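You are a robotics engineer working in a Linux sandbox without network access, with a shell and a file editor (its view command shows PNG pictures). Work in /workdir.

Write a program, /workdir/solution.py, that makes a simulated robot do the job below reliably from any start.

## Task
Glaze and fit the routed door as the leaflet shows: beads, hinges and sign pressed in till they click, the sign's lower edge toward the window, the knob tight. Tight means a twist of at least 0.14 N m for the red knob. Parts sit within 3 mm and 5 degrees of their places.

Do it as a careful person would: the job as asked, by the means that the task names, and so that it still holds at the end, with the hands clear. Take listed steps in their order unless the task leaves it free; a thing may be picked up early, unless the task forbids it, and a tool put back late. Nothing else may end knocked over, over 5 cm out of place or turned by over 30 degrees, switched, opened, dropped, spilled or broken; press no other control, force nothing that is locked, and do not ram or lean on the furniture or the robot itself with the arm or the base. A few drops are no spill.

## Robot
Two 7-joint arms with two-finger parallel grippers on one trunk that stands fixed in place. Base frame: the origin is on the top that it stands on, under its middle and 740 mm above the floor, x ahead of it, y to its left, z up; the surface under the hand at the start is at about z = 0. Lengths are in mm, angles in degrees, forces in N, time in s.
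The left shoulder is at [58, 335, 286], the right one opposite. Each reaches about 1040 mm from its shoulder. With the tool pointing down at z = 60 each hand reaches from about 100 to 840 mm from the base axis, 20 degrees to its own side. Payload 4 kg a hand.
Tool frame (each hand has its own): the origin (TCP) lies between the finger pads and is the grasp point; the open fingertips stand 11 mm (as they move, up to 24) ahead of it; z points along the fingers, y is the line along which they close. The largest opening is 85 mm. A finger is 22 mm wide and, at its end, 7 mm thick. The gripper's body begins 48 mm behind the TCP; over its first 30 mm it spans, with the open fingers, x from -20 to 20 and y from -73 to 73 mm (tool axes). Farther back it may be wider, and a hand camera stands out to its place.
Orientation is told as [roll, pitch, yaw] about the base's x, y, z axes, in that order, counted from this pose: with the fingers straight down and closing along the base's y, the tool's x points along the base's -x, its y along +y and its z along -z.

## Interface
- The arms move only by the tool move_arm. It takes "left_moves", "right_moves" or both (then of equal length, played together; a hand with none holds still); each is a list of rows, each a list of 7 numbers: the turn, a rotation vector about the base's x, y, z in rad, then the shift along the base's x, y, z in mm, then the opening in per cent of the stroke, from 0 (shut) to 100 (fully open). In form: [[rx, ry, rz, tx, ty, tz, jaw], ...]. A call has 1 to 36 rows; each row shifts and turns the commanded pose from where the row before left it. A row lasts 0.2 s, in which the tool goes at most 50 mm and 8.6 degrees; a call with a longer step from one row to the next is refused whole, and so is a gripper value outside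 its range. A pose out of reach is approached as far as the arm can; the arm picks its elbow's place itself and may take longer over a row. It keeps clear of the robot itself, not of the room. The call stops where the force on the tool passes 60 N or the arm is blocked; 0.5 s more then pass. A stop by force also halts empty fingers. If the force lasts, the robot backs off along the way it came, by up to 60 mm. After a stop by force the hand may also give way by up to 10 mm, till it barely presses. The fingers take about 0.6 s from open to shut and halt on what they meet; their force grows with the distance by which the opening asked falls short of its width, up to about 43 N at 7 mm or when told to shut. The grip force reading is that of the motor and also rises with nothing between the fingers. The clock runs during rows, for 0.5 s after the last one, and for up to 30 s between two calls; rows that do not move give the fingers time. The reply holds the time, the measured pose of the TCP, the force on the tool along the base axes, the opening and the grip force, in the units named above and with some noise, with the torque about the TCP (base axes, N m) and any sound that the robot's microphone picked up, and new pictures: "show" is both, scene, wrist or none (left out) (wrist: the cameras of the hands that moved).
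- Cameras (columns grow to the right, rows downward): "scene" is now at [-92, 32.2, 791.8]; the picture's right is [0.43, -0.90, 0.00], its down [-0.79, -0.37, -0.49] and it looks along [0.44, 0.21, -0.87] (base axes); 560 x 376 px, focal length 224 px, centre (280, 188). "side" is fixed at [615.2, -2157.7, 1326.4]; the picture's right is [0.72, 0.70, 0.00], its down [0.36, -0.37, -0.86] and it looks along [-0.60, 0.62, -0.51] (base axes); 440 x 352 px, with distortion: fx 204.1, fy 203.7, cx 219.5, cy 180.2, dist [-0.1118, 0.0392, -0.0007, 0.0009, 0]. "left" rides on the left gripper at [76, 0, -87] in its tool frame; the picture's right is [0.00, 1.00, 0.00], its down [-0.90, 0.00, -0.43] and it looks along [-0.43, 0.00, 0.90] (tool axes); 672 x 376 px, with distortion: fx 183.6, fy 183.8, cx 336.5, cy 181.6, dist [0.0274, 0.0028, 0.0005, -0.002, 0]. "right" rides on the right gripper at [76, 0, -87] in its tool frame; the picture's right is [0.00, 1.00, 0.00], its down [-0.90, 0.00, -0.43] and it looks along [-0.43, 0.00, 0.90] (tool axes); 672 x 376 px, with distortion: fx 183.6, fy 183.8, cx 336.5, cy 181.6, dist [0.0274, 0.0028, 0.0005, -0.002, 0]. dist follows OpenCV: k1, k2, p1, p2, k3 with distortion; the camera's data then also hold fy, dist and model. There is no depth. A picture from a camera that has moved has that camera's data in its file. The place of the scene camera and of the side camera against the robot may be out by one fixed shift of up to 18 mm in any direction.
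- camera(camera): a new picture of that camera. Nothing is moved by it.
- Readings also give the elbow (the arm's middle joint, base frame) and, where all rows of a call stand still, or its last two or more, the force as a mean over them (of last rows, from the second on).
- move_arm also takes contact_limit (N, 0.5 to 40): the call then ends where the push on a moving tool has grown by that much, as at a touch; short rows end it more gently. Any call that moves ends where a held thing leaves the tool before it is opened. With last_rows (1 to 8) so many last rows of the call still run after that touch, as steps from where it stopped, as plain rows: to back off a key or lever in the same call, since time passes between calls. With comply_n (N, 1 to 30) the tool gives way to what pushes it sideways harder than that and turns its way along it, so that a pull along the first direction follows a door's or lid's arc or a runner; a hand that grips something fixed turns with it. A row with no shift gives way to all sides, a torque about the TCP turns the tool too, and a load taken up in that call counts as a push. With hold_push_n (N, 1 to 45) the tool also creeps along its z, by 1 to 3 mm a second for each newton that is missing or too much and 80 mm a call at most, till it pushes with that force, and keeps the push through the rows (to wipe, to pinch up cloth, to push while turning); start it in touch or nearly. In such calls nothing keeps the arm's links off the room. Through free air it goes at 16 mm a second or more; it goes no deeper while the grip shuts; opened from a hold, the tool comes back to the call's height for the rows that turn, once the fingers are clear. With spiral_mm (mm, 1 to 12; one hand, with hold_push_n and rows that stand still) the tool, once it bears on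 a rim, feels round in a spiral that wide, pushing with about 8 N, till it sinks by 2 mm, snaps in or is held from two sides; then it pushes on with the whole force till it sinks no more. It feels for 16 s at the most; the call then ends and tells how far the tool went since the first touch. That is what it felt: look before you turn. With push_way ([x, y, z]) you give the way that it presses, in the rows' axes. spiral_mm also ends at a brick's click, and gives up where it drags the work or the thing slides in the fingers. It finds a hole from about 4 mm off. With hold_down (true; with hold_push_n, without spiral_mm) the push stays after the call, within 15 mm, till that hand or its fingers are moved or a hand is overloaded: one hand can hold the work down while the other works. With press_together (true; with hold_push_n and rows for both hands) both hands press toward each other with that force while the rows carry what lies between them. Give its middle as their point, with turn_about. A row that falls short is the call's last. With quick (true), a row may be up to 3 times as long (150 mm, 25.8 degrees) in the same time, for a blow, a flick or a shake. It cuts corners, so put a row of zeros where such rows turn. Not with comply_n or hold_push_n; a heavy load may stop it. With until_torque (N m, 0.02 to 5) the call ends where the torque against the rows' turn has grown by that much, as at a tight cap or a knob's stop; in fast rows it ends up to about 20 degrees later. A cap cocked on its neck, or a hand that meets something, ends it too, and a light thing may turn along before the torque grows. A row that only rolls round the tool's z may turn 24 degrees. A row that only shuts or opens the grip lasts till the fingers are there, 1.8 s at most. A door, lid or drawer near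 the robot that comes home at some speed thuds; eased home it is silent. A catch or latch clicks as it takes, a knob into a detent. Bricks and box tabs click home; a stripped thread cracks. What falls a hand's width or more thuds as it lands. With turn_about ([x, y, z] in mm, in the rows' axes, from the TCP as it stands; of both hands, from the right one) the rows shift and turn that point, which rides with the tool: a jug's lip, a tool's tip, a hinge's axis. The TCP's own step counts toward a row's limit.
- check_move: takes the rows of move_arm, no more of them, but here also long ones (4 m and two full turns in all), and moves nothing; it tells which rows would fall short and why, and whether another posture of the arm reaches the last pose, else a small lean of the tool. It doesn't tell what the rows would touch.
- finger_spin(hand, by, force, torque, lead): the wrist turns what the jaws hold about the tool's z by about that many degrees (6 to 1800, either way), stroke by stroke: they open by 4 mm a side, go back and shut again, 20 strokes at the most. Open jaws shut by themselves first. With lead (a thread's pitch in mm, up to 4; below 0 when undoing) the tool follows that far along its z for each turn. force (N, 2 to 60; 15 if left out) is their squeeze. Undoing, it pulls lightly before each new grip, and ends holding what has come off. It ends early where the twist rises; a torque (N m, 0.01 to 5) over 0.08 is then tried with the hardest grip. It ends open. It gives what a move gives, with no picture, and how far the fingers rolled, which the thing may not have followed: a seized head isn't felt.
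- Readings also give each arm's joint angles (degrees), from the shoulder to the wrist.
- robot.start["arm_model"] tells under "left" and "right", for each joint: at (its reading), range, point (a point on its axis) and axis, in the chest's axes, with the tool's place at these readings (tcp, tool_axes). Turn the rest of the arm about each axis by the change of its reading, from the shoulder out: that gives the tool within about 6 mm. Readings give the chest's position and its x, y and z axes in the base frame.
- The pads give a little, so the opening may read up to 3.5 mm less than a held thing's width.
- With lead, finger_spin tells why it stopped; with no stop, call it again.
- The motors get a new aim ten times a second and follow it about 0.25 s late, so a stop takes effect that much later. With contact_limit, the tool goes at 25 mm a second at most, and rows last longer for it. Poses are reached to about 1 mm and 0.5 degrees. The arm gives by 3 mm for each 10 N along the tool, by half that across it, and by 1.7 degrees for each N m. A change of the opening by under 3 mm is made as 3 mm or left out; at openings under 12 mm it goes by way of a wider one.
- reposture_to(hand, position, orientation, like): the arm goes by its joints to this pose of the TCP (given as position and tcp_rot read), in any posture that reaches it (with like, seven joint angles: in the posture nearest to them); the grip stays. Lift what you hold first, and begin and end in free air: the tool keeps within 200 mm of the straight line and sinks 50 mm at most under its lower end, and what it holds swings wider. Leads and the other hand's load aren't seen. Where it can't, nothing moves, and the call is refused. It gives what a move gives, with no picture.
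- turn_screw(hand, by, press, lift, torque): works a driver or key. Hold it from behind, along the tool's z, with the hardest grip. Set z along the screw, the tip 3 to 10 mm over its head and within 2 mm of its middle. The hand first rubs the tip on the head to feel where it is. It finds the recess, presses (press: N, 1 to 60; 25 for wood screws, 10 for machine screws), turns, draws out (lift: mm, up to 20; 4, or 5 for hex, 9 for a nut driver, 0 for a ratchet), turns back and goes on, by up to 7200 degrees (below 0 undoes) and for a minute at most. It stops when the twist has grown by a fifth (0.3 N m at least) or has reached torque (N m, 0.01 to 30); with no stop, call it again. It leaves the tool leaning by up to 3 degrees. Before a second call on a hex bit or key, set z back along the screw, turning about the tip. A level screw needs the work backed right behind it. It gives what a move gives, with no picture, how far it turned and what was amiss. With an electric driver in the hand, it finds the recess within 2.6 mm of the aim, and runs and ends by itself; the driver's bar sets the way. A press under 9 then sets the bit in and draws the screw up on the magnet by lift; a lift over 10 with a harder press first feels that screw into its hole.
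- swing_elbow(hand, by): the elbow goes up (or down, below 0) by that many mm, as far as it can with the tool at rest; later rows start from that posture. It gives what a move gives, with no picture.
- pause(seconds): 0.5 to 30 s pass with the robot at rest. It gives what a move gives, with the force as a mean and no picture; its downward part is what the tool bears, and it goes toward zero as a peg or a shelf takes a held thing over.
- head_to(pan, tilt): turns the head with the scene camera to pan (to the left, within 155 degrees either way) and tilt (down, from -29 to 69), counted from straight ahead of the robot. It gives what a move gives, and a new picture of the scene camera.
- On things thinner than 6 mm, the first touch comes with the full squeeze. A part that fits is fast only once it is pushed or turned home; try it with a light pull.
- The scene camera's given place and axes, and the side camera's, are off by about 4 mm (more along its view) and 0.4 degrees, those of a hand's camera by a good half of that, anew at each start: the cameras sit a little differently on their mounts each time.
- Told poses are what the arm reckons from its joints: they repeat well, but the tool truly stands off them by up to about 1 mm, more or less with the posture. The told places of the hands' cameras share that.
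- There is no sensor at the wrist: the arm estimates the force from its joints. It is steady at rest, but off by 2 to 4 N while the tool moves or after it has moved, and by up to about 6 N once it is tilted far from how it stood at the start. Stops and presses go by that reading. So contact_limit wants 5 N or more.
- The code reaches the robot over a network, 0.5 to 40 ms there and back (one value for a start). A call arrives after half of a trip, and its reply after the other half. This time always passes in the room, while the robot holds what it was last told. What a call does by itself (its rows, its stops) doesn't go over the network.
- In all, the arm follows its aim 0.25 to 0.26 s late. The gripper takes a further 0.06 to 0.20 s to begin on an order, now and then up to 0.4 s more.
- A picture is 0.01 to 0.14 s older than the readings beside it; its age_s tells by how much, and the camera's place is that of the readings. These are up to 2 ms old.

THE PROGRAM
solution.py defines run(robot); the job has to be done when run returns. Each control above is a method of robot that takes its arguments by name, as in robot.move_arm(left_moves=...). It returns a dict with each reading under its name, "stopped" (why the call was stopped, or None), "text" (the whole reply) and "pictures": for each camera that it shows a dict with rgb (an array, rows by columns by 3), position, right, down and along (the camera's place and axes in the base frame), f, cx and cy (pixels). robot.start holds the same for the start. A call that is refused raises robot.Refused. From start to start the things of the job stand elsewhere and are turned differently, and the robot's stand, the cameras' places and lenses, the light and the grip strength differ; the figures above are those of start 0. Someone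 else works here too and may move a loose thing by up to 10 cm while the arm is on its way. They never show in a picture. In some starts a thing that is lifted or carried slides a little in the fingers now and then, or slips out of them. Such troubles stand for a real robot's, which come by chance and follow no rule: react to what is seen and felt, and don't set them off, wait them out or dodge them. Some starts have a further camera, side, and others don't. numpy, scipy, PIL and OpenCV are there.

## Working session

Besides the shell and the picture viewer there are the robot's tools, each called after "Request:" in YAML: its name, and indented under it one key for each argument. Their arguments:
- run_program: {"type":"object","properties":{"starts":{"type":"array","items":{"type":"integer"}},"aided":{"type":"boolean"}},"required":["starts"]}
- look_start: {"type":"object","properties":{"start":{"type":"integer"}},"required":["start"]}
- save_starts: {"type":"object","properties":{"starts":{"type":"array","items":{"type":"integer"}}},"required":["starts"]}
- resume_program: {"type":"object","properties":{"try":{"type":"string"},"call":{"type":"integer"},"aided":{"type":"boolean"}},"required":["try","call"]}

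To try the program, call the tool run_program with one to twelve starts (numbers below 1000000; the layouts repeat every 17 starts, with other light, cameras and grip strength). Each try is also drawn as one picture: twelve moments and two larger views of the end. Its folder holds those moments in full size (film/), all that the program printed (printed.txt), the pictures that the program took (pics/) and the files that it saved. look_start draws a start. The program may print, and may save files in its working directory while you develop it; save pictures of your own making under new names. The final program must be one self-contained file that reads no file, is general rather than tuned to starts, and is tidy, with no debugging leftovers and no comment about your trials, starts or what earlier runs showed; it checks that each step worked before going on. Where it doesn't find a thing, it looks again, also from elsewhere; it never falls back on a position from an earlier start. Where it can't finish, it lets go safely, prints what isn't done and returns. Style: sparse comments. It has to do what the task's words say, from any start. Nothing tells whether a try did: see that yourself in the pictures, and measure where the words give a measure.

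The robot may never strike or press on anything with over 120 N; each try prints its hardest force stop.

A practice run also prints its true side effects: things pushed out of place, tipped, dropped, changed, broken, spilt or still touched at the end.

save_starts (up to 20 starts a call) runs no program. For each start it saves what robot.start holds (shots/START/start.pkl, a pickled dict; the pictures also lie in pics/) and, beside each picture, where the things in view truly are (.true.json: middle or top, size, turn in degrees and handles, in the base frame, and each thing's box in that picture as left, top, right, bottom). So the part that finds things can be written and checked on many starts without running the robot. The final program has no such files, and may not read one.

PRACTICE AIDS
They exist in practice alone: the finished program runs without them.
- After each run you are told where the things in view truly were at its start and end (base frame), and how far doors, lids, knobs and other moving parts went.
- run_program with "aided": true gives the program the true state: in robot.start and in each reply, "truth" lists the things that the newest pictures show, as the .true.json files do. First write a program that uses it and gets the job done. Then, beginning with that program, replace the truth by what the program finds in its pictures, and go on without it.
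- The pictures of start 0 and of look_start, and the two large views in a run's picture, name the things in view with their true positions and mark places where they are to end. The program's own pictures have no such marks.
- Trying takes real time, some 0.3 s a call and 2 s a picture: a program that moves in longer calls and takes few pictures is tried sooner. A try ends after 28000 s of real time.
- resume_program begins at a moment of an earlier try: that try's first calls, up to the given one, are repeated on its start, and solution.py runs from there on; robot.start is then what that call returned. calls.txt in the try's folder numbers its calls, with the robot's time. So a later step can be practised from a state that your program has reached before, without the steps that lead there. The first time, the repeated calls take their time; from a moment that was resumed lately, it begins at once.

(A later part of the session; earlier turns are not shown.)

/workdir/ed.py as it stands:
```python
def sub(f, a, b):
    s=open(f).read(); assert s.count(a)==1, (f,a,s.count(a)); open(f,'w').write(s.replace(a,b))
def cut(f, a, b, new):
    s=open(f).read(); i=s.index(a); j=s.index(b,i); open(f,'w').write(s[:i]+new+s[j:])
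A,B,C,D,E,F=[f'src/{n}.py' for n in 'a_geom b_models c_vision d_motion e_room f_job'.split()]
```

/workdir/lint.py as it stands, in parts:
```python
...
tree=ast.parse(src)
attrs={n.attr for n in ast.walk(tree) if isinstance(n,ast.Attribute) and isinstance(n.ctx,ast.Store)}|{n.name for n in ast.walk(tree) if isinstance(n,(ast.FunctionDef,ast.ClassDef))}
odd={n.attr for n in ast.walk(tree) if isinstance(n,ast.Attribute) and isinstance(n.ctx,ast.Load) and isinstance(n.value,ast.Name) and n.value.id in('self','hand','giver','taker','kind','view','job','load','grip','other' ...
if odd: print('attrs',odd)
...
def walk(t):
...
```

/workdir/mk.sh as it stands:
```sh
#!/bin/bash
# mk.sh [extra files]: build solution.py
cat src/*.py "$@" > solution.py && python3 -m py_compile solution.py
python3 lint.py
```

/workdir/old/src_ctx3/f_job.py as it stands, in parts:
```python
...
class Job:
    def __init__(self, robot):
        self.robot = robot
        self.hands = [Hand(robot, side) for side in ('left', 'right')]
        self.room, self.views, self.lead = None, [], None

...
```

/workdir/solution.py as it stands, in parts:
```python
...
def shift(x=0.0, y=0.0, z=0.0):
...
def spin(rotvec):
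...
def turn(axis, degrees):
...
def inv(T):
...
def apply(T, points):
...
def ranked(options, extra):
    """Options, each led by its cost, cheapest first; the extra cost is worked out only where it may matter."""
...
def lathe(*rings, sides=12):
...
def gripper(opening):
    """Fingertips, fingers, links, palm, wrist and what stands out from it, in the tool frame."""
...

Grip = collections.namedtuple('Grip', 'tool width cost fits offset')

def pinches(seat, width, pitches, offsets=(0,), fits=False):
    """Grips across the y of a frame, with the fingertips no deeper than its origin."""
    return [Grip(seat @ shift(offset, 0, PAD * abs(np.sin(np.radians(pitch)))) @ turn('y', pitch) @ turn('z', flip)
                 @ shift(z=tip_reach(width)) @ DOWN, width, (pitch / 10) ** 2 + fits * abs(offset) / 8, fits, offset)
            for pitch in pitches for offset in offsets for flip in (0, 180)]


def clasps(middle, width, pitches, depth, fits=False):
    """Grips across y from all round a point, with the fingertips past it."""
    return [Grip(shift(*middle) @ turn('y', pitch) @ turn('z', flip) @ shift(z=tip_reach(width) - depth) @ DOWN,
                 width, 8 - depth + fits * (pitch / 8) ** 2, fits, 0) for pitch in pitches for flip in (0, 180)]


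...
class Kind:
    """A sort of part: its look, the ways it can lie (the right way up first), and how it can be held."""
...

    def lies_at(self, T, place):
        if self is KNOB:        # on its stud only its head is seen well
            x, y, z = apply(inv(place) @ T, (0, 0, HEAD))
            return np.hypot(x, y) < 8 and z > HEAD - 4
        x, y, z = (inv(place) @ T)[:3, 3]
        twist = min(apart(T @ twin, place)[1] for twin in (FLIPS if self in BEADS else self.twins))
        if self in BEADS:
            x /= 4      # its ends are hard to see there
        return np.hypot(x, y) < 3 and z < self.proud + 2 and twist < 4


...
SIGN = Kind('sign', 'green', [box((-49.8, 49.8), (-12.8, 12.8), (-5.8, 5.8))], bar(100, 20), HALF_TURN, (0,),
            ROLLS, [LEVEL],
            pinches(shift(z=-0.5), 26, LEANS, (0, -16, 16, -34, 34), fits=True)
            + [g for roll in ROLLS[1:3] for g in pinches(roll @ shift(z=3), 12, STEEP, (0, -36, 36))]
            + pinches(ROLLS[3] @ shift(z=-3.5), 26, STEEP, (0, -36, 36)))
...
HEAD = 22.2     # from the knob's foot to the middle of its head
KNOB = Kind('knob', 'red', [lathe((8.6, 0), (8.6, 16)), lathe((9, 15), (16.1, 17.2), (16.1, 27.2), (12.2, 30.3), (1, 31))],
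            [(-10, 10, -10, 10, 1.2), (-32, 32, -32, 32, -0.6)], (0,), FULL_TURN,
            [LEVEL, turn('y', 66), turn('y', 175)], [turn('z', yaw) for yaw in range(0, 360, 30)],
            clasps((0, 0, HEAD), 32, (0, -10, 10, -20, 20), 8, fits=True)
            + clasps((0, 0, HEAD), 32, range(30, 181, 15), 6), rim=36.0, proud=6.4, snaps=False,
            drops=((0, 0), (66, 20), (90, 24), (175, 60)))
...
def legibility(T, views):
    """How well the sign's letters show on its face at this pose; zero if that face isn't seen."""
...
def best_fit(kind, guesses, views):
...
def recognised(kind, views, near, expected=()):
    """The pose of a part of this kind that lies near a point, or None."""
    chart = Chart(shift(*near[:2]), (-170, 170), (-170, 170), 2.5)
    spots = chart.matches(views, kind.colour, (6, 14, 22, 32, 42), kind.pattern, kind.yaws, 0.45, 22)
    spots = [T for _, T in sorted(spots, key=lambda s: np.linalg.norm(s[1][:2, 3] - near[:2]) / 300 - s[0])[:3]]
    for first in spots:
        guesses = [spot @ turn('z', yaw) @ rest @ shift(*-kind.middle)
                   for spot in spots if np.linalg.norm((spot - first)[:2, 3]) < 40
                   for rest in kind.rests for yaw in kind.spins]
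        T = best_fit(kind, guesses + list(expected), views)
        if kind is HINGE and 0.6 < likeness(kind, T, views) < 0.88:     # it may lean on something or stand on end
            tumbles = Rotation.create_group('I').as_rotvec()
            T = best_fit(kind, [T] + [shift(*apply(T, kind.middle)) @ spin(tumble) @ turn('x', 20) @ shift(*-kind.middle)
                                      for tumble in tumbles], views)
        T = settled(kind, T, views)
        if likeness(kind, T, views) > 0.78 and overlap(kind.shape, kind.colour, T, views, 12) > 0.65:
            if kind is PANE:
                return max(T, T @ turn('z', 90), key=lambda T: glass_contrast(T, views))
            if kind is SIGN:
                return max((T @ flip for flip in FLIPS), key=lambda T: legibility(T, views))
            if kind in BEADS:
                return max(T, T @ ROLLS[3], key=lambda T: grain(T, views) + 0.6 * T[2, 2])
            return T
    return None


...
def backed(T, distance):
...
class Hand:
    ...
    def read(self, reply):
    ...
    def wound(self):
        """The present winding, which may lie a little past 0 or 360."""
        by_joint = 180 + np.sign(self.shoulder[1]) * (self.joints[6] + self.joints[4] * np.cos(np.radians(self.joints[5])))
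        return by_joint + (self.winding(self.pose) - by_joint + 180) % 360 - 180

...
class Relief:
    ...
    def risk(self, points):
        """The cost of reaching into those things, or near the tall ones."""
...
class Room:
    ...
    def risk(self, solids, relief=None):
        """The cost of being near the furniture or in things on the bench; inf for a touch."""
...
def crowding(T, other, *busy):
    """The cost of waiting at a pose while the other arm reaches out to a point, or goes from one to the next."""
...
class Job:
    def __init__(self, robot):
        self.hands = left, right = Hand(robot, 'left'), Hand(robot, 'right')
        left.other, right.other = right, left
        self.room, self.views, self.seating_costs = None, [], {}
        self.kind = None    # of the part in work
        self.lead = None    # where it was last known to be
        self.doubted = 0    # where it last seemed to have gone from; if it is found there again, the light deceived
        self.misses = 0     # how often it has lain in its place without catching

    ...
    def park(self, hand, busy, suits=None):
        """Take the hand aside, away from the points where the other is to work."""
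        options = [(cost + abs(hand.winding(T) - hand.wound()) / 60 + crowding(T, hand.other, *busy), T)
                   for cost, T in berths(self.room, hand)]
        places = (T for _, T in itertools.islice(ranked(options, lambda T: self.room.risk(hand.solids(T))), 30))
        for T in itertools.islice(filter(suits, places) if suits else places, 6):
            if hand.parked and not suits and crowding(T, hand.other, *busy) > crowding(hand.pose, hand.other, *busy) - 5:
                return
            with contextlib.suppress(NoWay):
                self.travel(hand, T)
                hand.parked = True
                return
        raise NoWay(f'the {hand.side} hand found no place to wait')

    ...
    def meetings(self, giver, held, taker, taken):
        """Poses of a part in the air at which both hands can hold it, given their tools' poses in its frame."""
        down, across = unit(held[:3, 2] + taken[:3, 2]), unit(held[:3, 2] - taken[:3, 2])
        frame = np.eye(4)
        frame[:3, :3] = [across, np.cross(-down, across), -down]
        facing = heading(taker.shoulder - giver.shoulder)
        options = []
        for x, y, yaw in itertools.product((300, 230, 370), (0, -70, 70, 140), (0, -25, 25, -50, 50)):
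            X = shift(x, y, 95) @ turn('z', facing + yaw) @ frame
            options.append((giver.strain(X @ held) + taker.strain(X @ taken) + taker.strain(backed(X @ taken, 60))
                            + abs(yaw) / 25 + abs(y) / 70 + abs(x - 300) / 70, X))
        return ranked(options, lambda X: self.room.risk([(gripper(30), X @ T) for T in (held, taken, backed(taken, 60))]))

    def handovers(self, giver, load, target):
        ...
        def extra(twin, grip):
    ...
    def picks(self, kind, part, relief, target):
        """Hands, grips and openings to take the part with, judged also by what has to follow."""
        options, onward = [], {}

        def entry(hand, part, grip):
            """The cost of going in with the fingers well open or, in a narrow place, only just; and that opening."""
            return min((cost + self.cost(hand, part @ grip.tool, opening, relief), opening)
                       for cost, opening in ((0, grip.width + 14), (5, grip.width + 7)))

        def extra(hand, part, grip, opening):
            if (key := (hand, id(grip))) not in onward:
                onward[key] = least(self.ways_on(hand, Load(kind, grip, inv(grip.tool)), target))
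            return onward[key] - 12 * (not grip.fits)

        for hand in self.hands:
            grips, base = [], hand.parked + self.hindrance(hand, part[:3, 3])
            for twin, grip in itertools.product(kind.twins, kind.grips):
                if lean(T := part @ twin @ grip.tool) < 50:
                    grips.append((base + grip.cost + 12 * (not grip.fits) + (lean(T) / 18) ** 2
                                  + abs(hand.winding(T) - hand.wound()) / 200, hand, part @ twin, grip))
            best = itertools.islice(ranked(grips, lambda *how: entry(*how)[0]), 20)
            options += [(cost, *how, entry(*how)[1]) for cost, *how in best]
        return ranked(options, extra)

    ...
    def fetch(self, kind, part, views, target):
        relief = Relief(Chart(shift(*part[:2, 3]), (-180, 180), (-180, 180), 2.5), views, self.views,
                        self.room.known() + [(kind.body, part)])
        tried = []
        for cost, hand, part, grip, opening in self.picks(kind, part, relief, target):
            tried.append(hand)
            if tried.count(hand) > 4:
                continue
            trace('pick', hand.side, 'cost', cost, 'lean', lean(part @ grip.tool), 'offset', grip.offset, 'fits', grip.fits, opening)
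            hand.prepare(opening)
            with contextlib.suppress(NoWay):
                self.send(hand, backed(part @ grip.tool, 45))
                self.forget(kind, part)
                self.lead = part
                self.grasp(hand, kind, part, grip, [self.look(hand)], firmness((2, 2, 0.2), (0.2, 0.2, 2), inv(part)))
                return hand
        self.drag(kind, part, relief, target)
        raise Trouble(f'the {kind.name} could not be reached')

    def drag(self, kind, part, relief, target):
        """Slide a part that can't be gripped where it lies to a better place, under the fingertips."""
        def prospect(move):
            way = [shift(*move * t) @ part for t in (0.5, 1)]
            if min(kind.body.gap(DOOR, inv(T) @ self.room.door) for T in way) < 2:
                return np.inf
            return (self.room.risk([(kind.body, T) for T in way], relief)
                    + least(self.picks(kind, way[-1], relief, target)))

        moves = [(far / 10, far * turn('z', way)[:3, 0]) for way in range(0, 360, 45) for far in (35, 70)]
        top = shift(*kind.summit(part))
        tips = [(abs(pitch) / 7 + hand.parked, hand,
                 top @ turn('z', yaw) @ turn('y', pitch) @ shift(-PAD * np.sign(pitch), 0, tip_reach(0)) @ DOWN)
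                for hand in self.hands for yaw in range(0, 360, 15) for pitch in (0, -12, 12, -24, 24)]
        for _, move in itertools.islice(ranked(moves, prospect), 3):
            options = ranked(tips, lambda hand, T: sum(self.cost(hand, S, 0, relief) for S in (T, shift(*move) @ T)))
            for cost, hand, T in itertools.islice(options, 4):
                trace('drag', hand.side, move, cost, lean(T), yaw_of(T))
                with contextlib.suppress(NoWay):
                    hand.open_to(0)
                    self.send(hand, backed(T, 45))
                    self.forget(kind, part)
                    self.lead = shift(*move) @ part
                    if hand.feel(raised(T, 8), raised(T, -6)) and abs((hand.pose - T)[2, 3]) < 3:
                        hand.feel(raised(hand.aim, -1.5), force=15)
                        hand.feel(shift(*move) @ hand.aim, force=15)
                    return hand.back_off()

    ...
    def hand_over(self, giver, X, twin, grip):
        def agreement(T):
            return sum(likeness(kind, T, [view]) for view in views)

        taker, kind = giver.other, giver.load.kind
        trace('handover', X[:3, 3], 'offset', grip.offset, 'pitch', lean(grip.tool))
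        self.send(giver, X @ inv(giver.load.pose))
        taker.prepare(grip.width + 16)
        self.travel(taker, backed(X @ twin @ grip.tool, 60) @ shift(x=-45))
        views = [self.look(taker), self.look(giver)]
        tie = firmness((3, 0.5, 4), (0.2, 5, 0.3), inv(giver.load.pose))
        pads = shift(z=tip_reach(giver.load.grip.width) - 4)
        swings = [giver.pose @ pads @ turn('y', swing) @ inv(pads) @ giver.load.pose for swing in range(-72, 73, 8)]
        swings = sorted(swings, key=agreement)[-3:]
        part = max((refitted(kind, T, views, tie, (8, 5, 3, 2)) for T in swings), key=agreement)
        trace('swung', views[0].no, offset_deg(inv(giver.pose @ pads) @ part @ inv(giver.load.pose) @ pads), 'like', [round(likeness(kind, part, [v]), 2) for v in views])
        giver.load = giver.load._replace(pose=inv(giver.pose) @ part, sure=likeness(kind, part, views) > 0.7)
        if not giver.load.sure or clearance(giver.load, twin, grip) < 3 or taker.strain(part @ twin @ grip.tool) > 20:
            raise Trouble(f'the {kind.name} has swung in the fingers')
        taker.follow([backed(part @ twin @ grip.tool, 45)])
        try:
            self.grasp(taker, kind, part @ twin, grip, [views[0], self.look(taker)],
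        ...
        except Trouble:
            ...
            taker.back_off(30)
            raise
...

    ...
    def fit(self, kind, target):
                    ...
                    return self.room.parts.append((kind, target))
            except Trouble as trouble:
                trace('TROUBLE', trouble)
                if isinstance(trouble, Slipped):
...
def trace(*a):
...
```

Request:
resume_program:
  try: "034_start52"
  call: 70

```text
start 52: the program ran to its end; ended at 602 s after 144 calls; force stops 0; side effects: none; picture: runs/036_start52/film.png
truly, at the start (base frame, mm): window pane middle [115.0, 583.0, 22.0], turned 6.0 degrees; long glazing bead middle [246.0, 120.0, 9.0], turned 2.0 degrees; long glazing bead middle [289.0, 61.0, 9.0], turned -2.0 degrees; short glazing bead middle [470.0, 0.0, 6.0], turned -171.0 degrees; short glazing bead middle [245.0, -38.0, 6.0], turned -59.0 degrees; first aid sign middle [112.0, 52.0, 6.0], turned -109.0 degrees; knock-in hinge middle [298.0, 547.0, 13.0], turned -106.0 degrees; knock-in hinge middle [376.0, 580.0, 13.0], turned 125.0 degrees; red knob middle [375.0, -137.0, 16.0], turned 95.0 degrees; leaflet middle [529.0, -580.0, 133.0], turned -90.0 degrees; leaflet middle [501.0, 288.0, 133.0], turned -90.0 degrees; hinge side middle [260.0, -335.0, 47.0], turned 180.0 degrees; grooved shelf middle [260.0, -298.0, 42.0], turned -90.0 degrees; plain side middle [260.0, -386.0, 41.0], turned 180.0 degrees; grooved shelf middle [260.0, -254.0, 42.0], turned -90.0 degrees; end board middle [260.0, -210.0, 46.0], turned -90.0 degrees
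truly, at the end (base frame, mm): window pane middle [115.0, 583.0, 22.0], turned 6.0 degrees; long glazing bead middle [246.0, 120.0, 9.0], turned 2.0 degrees; long glazing bead middle [289.0, 61.0, 9.0], turned -2.0 degrees; first aid sign middle [112.0, 52.0, 6.0], turned -109.0 degrees; knock-in hinge middle [298.0, 547.0, 13.0], turned -106.0 degrees; knock-in hinge middle [376.0, 580.0, 13.0], turned 125.0 degrees; hinge block middle [290.0, 700.0, 8.0], turned -90.0 degrees; guard rail middle [145.0, -580.0, 6.0], turned 0.0 degrees; pane rest middle [138.0, 574.0, 7.0], turned 0.0 degrees; guard rail middle [100.0, -675.0, 6.0], turned 0.0 degrees; door rest middle [260.0, -845.0, 9.0], turned 0.0 degrees; leaflet middle [529.0, -580.0, 133.0], turned -90.0 degrees; guard rail middle [100.0, -485.0, 6.0], turned 0.0 degrees; plain side middle [260.0, -386.0, 41.0], turned 180.0 degrees; hinge side middle [260.0, -335.0, 47.0], turned 180.0 degrees; grooved shelf middle [260.0, -298.0, 42.0], turned -90.0 degrees
```

View /workdir/v/a.png

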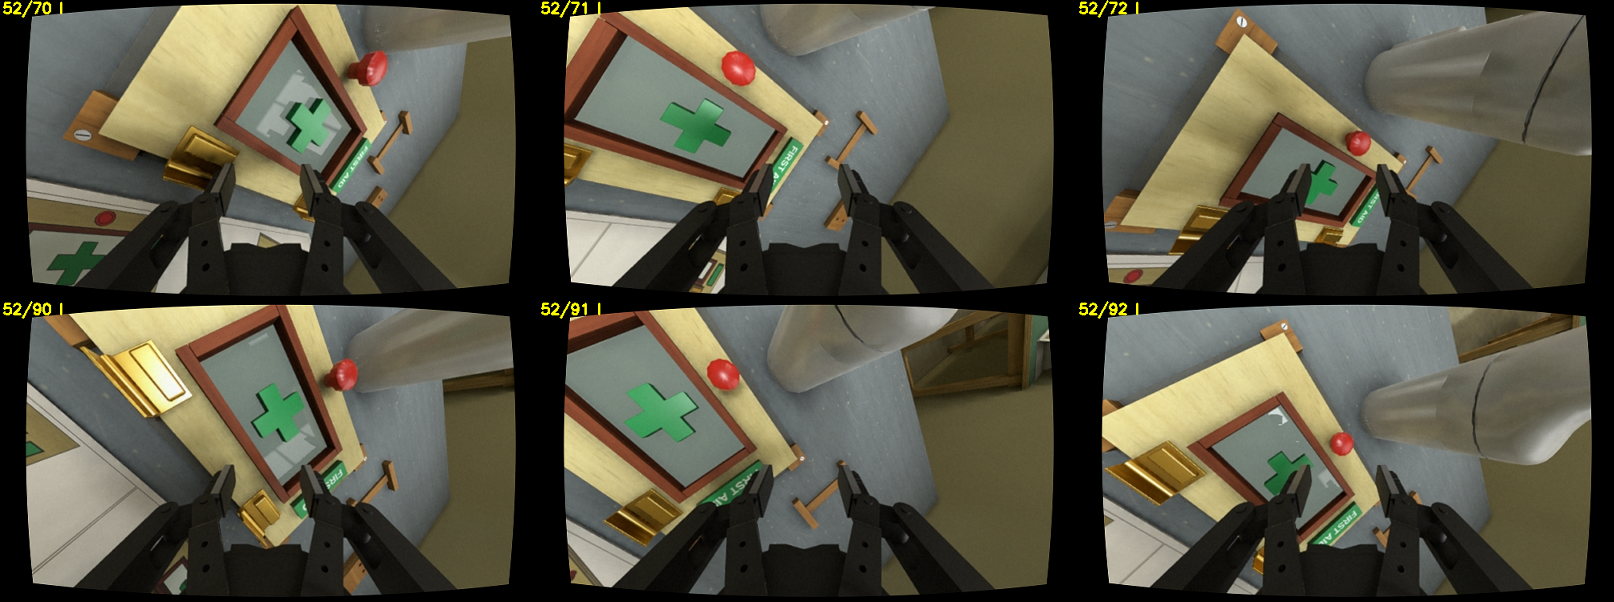

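```bash
cd /workdir && cat runs/036_start52/trace.txt | cut -c1-200
```

```text
[0 0s cpu1 w0] STEP 0 knob
[13 136s cpu3 w0] found knob [ 374.74 -138.06   -0.  ] [-0.   -0.    8.29] like 0.96 [501, 502, 503] 
[13 136s cpu6 w0] pick right cost 2.37 lean 10.00 offset 0 fits True 46
[17 144s cpu6 w1] pregrasp 504 [ 0.46  0.08 -0.15 -0.04 -0.01 -0.19] like 0.95 0.95
[20 150s cpu6 w1] shut 31.30 off [-0.61 -0.62 -0.1 ]
[23 154s cpu7 w1]    swivel right 20.51 [ 84.  42.  32.  82. -31.  67. -49.]
[25 157s cpu7 w1]    swivel right 20.67 [ 86.  58.  27.  60. -35.  68. -87.]
[27 159s cpu7 w1] in hand 505 [ 0.    0.   -0.09] like 0.95 0.95
[27 159s cpu7 w1] door [-0.34 -0.8  -0.  ] 0.12
[28 161s cpu7 w1]   at [-1.56 -0.06 -5.78 -0.01 -0.   -0.07] stopped in row 9 (right hand): the force
[28 161s cpu7 w1]   end [-0.43  0.31  5.97  0.    0.    0.07]
[34 176s cpu8 w1] spin 45  [ 0.17  0.03  0.05  0.17 -0.05 44.78] [  87.   60.   21.   56.  -22.   68. -102.] 2.29
[36 184s cpu8 w1] spin 45  [-0.07  0.9   0.44  0.01  0.1  45.18] [  86.   60.   18.   56.  -19.   67. -104.] 2.29
[38 192s cpu8 w2] spin 45  [-1.12  0.2  -1.01 -0.1  -0.17 45.08] [  85.   60.   15.   55.  -17.   67. -106.] 2.29
[40 200s cpu8 w2] spin 45  [-0.58 -0.31 -0.02  0.1   0.14 44.88] [  85.   59.   15.   56.  -16.   67. -106.] 2.29
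[42 209s cpu8 w2] spin 45  [-0.62 -0.62  0.19  0.28 -0.01 45.08] [  85.   59.   14.   56.  -16.   66. -106.] 2.29
[44 216s cpu8 w2] spin 45  [-0.01  0.5   0.05 -0.03  0.19 45.09] [  84.   60.   14.   55.  -16.   67. -106.] 2.29
[46 225s cpu8 w2] spin 45  [-0.63 -0.01 -0.02  0.23  0.08 44.78] [  84.   59.   14.   56.  -15.   66. -106.] 2.29
[48 233s cpu8 w2] spin 45  [-0.4   0.33 -0.34  0.1   0.14 44.98] [  84.   59.   13.   56.  -15.   67. -106.] 2.29
[50 241s cpu8 w3] spin 45  [-0.64 -0.02 -0.32 -0.06  0.29 45.39] [  84.   60.   13.   55.  -15.   67. -107.] 2.29
[52 249s cpu8 w3] spin 45  [-0.17  0.17 -0.34  0.17 -0.05 44.78] [  84.   59.   13.   56.  -14.   66. -106.] 2.29
[54 257s cpu8 w3] spin 45  [-0.46  0.12 -0.23 -0.03  0.19 45.09] [  84.   59.   13.   55.  -14.   67. -107.] 2.29
[56 266s cpu8 w3] spin 45  [ 0.36  0.06 -0.26  0.01  0.1  44.98] [  84.   59.   12.   55.  -14.   67. -107.] 2.29
[58 274s cpu8 w3] spin 45  [-1.86  0.48 -0.68  0.08 -0.09 44.88] [  84.   59.   12.   56.  -14.   66. -107.] 2.29
[60 282s cpu8 w3] spin 45  [ 0.02 -0.3  -0.14  0.11  0.14 45.08] [  84.   59.   12.   55.  -14.   66. -107.] 2.29
[62 290s cpu8 w4] spin 45  [-0.34  0.55 -0.34  0.14  0.04 44.98] [  84.   59.   12.   56.  -14.   66. -107.] 2.29
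[64 298s cpu8 w4] spin 45  [-0.5  -0.19 -0.12  0.07  0.23 45.09] [  84.   59.   12.   55.  -13.   67. -107.] 2.29
[66 306s cpu8 w4] spin 45  [ 0.13  0.12 -0.55  0.04  0.01 44.88] [  83.   59.   12.   55.  -13.   67. -107.] 2.29
[68 314s cpu8 w4] spin 45  [-0.71  0.49  0.37  0.2   0.18 45.08] [  84.   59.   12.   56.  -13.   66. -107.] 2.29
[70 323s cpu8 w4] spin 45  [ 0.31 -0.76 -0.15  0.04  0.01 44.78] [  83.   59.   11.   55.  -13.   67. -107.] 2.29
[72 331s cpu8 w5] spin 45  [-0.38  0.02 -1.23  0.2   0.18 44.98] [  83.   59.   11.   56.  -13.   66. -107.] 2.29
[74 339s cpu8 w5] spin 45  [-0.46  0.22  0.17  0.11  0.14 45.08] [  83.   59.   11.   56.  -13.   66. -108.] 2.29
[76 347s cpu8 w5] spin 45  [-0.06  0.3   0.45  0.14  0.04 44.88] [  83.   59.   11.   56.  -13.   66. -107.] 2.29
[78 356s cpu8 w5] spin 45  [-0.15  0.18  0.16  0.12  0.37 45.09] [  83.   59.   11.   56.  -12.   66. -108.] 2.29
[80 364s cpu8 w5] spin 45  [-1.    0.22 -0.61 -0.09  0.06 44.98] [  83.   59.   11.   55.  -13.   67. -108.] 2.29
[82 372s cpu8 w6] spin 45  [-0.34 -0.07 -0.53  0.07  0.23 45.19] [  83.   59.   11.   55.  -12.   66. -108.] 2.29
[84 380s cpu8 w6] spin 45  [-1.02 -0.08  0.29  0.04  0.01 44.88] [  83.   59.   11.   55.  -12.   66. -108.] 2.29
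[86 388s cpu8 w6] spin 45  [-1.23 -0.01  0.4   0.09  0.14 44.78] [  83.   59.   11.   56.  -12.   66. -107.] 2.29
[88 396s cpu8 w6] spin 45  [-0.22 -0.15 -0.44  0.01  0.1  44.98] [  83.   59.   11.   55.  -12.   66. -108.] 2.29
[90 405s cpu8 w6] spin 45  [-0.41  0.43 -0.14  0.07  0.23 45.29] [  83.   59.   11.   56.  -12.   66. -108.] 2.29
[92 413s cpu8 w6] spin 45  [-0.34  0.04 -0.13 -0.11 -0.17 44.88] [  83.   59.   10.   55.  -12.   67. -108.] 2.29
[94 421s cpu8 w7] spin 45  [-0.83 -0.05  0.09  0.33  0.12 44.88] [  83.   59.   10.   56.  -12.   66. -108.] 2.29
[96 429s cpu8 w7] spin 45  [-0.29 -0.15  0.37  0.02  0.1  45.28] [  83.   59.   10.   55.  -12.   66. -108.] 2.29
[98 438s cpu8 w7] spin 45  [-1.24 -0.73 -0.49  0.09  0.14 44.68] [  83.   59.   10.   55.  -12.   66. -108.] 2.29
[100 446s cpu8 w7] spin 45  [ 0.16  0.03 -0.25  0.01  0.1  45.08] [  83.   59.   10.   55.  -12.   66. -108.] 2.29
[102 454s cpu8 w7] spin 45  [-0.85  0.55 -0.52  0.06  0.23 44.89] [  83.   59.   10.   56.  -12.   66. -108.] 2.29
[104 462s cpu8 w8] spin 45  [ 0.06 -0.29  0.76  0.01  0.1  44.98] [  83.   59.   10.   55.  -12.   66. -108.] 2.29
[106 470s cpu8 w8] spin 45  [-0.42 -0.18 -0.43  0.09 -0.09 44.98] [  83.   59.   10.   55.  -12.   66. -108.] 2.29
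[108 478s cpu8 w8] spin 45  [-0.18  0.99  0.55 -0.09  0.61 45.19] [  83.   59.   10.   55.  -12.   66. -108.] 2.29
[110 487s cpu8 w8] spin 45  [-0.32 -0.16 -0.53 -0.16 -0.3  44.88] [  83.   59.   10.   55.  -12.   67. -108.] 2.29
[112 495s cpu8 w8] spin 45  [-0.28 -0.15  0.57  0.16  0.27 44.99] [  83.   59.   10.   55.  -12.   66. -108.] 2.29
[114 503s cpu8 w8] spin 45  [-0.56 -0.4   0.18  0.05  0.01 45.08] [  83.   59.   10.   55.  -12.   66. -108.] 2.29
[116 511s cpu8 w8] spin 45  [-0.25  0.05 -0.34  0.1   0.14 44.98] [  83.   59.   10.   55.  -12.   66. -108.] 2.29
[118 520s cpu8 w9] spin 45  [-0.38  0.24 -0.13  0.07  0.23 45.19] [  83.   59.   10.   56.  -12.   66. -108.] 2.29
[120 528s cpu8 w9] spin 45  [-0.27 -0.25  0.37  0.14  0.04 44.88] [  83.   59.   10.   55.  -12.   66. -108.] 2.29
[122 536s cpu8 w9] spin 45  [-0.42 -0.18 -0.63  0.03  0.33 45.09] [  83.   59.   10.   55.  -12.   66. -108.] 2.29
[124 544s cpu8 w9] spin 45  [-1.14  0.51 -0.11 -0.09  0.06 44.98] [  83.   59.   10.   55.  -12.   66. -108.] 2.29
[126 552s cpu8 w9] spin 45  [-0.31 -0.16 -0.13  0.11  0.14 45.18] [  83.   59.   10.   55.  -12.   66. -108.] 2.29
[128 567s cpu8 w10]    >> stopped: the twist at the wrist rose to the torque asked for
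[128 567s cpu8 w10] spin 45 the twist at the wrist rose to the torque asked for [-0.82 -0.15 -0.11  0.72  0.11  3.61] [ 79.  59.   1.  56.  -4.  64. -71.] 2.29
[130 580s cpu8 w10]    >> stopped: the twist at the wrist rose to the torque asked for
[130 580s cpu8 w10] spin 45 the twist at the wrist rose to the torque asked for [ 1.03 -0.23 -0.08 -0.11  0.    5.31] [ 79.  59.   1.  54.  -4.  66. -72.] 2.29
[136 588s cpu9 w10] touch -0.42
[136 588s cpu9 w10] secure knob -0.42 False
[144 602s cpu9 w10] END
```

```bash
cd /workdir && cp -r src old/src_036 && cat > e2.py <<'EOF'
from ed import *
sub(F, '''        if kind is SIGN:
            trace('legibility', legibility(held, [view]), legibility(held @ turn('z', 180), [view]))
''', '''        trace('legibility', kind is SIGN and (legibility(held, [view]), legibility(held @ turn('z', 180), [view])))
''')
sub(F, "for cost, hand, part, grip, opening in self.picks(", "for _, hand, part, grip, opening in self.picks(")
sub(F, "trace('pick', hand.side, 'cost', cost,", "trace('pick', hand.side, 'cost', _,")
sub(F, "for cost, hand, T in itertools.islice(options, 4):", "for _, hand, T in itertools.islice(options, 4):")
sub(F, "trace('drag', hand.side, move, cost,", "trace('drag', hand.side, move, _,")
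sub(F, "'offset', grip.offset, 'fits'", "'at', grip.tool[0, 3], 'fits'")
sub(F, "'offset', grip.offset, 'pitch'", "'at', grip.tool[0, 3], 'pitch'")
EOF
python3 e2.py
cat > strip.py <<'EOF'
import glob, re
text = ''.join(open(f).read() for f in sorted(glob.glob('src/*.py')))
lines = [l for l in text.splitlines(True) if not re.match(r'\s*(trace\(|self\.checked)', l)]
open('solution.py', 'w').write(''.join(lines).rstrip('\n') + '\n')
EOF
cat > unused.py <<'EOF'
import ast, collections
src = open('solution.py').read(); tree = ast.parse(src)
loads = collections.Counter(n.id for n in ast.walk(tree) if isinstance(n, ast.Name) and isinstance(n.ctx, ast.Load))
attrs = collections.Counter(n.attr for n in ast.walk(tree) if isinstance(n, ast.Attribute) and isinstance(n.ctx, ast.Load))
for n in ast.walk(tree):
    if isinstance(n, (ast.FunctionDef, ast.ClassDef)) and not loads[n.name] + attrs[n.name] and not n.name.startswith('__'): print('unused def', n.name)
    if isinstance(n, ast.Attribute) and isinstance(n.ctx, ast.Store) and not attrs[n.attr]: print('unused attr', n.attr, n.lineno)
    if isinstance(n, ast.FunctionDef):
        used = {m.id for m in ast.walk(n) if isinstance(m, ast.Name) and isinstance(m.ctx, ast.Load)}
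        names = {m.id for m in ast.walk(n) if isinstance(m, ast.Name) and isinstance(m.ctx, ast.Store)} | {a.arg for a in n.args.args}
        if names - used - {'_', 'self'}: print('unused local', n.name, names - used - {'_', 'self'})
for n in tree.body:
    if isinstance(n, ast.Assign):
        for m in ast.walk(n):
            if isinstance(m, ast.Name) and isinstance(m.ctx, ast.Store) and not loads[m.id]: print('unused global', m.id)
for i, l in enumerate(src.splitlines(), 1):
    if len(l) > 120: print('long', i, len(l), l.strip()[:60])
print('offset', attrs['offset'])
EOF
python3 strip.py && python3 lint.py && python3 unused.py; wc solution.py
```

```text
unused def run
unused local extra {'opening', 'part'}
long 332 123 KNOB = Kind('knob', 'red', [lathe((8.6, 0), (8.6, 16)), lath
long 724 121 T = best_fit(kind, [T] + [shift(*apply(T, kind.middle)) @ sp
long 1028 123 by_joint = 180 + np.sign(self.shoulder[1]) * (self.joints[6]
long 1251 121 if hand.parked and not suits and crowding(T, hand.other, *bu
long 1461 122 return ranked(options, lambda X: self.room.risk([(gripper(30
offset 0
 1822 10896 89117 solution.py
```

```bash
cd /workdir && cat > e3.py <<'EOF'
from ed import *
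sub(B, "'tool width cost fits offset'", "'tool width cost fits'")
sub(B, "fits * abs(offset) / 8, fits, offset)", "fits * abs(offset) / 8, fits)")
sub(B, "fits * (pitch / 8) ** 2, fits, 0)", "fits * (pitch / 8) ** 2, fits)")
sub(B, "Grip = collections", "# A grip is the tool's pose in the part's frame; it fits if the part can be put into its place with it.\nGrip = collections")
sub(B, "KNOB = Kind('knob', 'red', [lathe(", "KNOB = Kind('knob', 'red',\n            [lathe(")
sub(C, '''            tumbles = Rotation.create_group('I').as_rotvec()
            T = best_fit(kind, [T] + [shift(*apply(T, kind.middle)) @ spin(tumble) @ turn('x', 20) @ shift(*-kind.middle)
                                      for tumble in tumbles], views)
''', '''            tumbled = [shift(*apply(T, kind.middle)) @ spin(tumble) @ turn('x', 20) @ shift(*-kind.middle)
                       for tumble in Rotation.create_group('I').as_rotvec()]
            T = best_fit(kind, [T] + tumbled, views)
''')
sub(D, '''        by_joint = 180 + np.sign(self.shoulder[1]) * (self.joints[6] + self.joints[4] * np.cos(np.radians(self.joints[5])))
''', '''        roll, bend, turned = self.joints[4:]
        by_joint = 180 + np.sign(self.shoulder[1]) * (turned + roll * np.cos(np.radians(bend)))
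''')
sub(F, '''        for T in itertools.islice(filter(suits, places) if suits else places, 6):
            if hand.parked and not suits and crowding(T, hand.other, *busy) > crowding(hand.pose, hand.other, *busy) - 5:
                return
''', '''        for T in itertools.islice(filter(suits, places) if suits else places, 6):
            gain = crowding(hand.pose, hand.other, *busy) - crowding(T, hand.other, *busy)
            if hand.parked and not suits and gain < 5:
                return
''')
sub(F, '''        return ranked(options, lambda X: self.room.risk([(gripper(30), X @ T) for T in (held, taken, backed(taken, 60))]))
''', '''        tools = held, taken, backed(taken, 60)
        return ranked(options, lambda X: self.room.risk([(gripper(30), X @ T) for T in tools]))
''')
sub(F, "        def extra(hand, part, grip, opening):\n", "        def sequel(hand, _part, grip, _opening):\n")
sub(F, '''            options += [(cost, *how, entry(*how)[1]) for cost, *how in best]
        return ranked(options, extra)''', '''            options += [(cost, *how, entry(*how)[1]) for cost, *how in best]
        return ranked(options, sequel)''')
sub(F, "        self.hands = left, right = Hand(robot, 'left'), Hand(robot, 'right')\n", "        self.robot = robot\n        self.hands = left, right = Hand(robot, 'left'), Hand(robot, 'right')\n")
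sub(F, "            except Trouble as trouble:\n                trace('TROUBLE', trouble)", "            except (Trouble, self.robot.Refused) as trouble:\n                trace('TROUBLE', trouble)")
sub(B, '''    def lies_at(self, T, place):
        if self is KNOB:        # on its stud only its head is seen well
            x, y, z = apply(inv(place) @ T, (0, 0, HEAD))
            return np.hypot(x, y) < 8 and z > HEAD - 4
''', '''    def lies_at(self, T, place):
        if self is KNOB:        # on its stud, only its head is seen well
            x, y, z = apply(inv(place) @ T, (0, 0, HEAD))
            return np.hypot(x, y) < 8 and z > HEAD - 4
''')
EOF
python3 e3.py && sed -i "s/,'offset'//" lint.py && python3 strip.py && python3 lint.py && python3 unused.py; grep -n "Refused" solution.py; ./mk.sh dev.py
```

```text
unused def run
unused local sequel {'_part', '_opening'}
offset 0
879:        except self.robot.Refused:
1042:        except self.robot.Refused:
1794:            except (Trouble, self.robot.Refused) as trouble:
1825:    except (Trouble, robot.Refused) as trouble:
1827:    with contextlib.suppress(robot.Refused):
```

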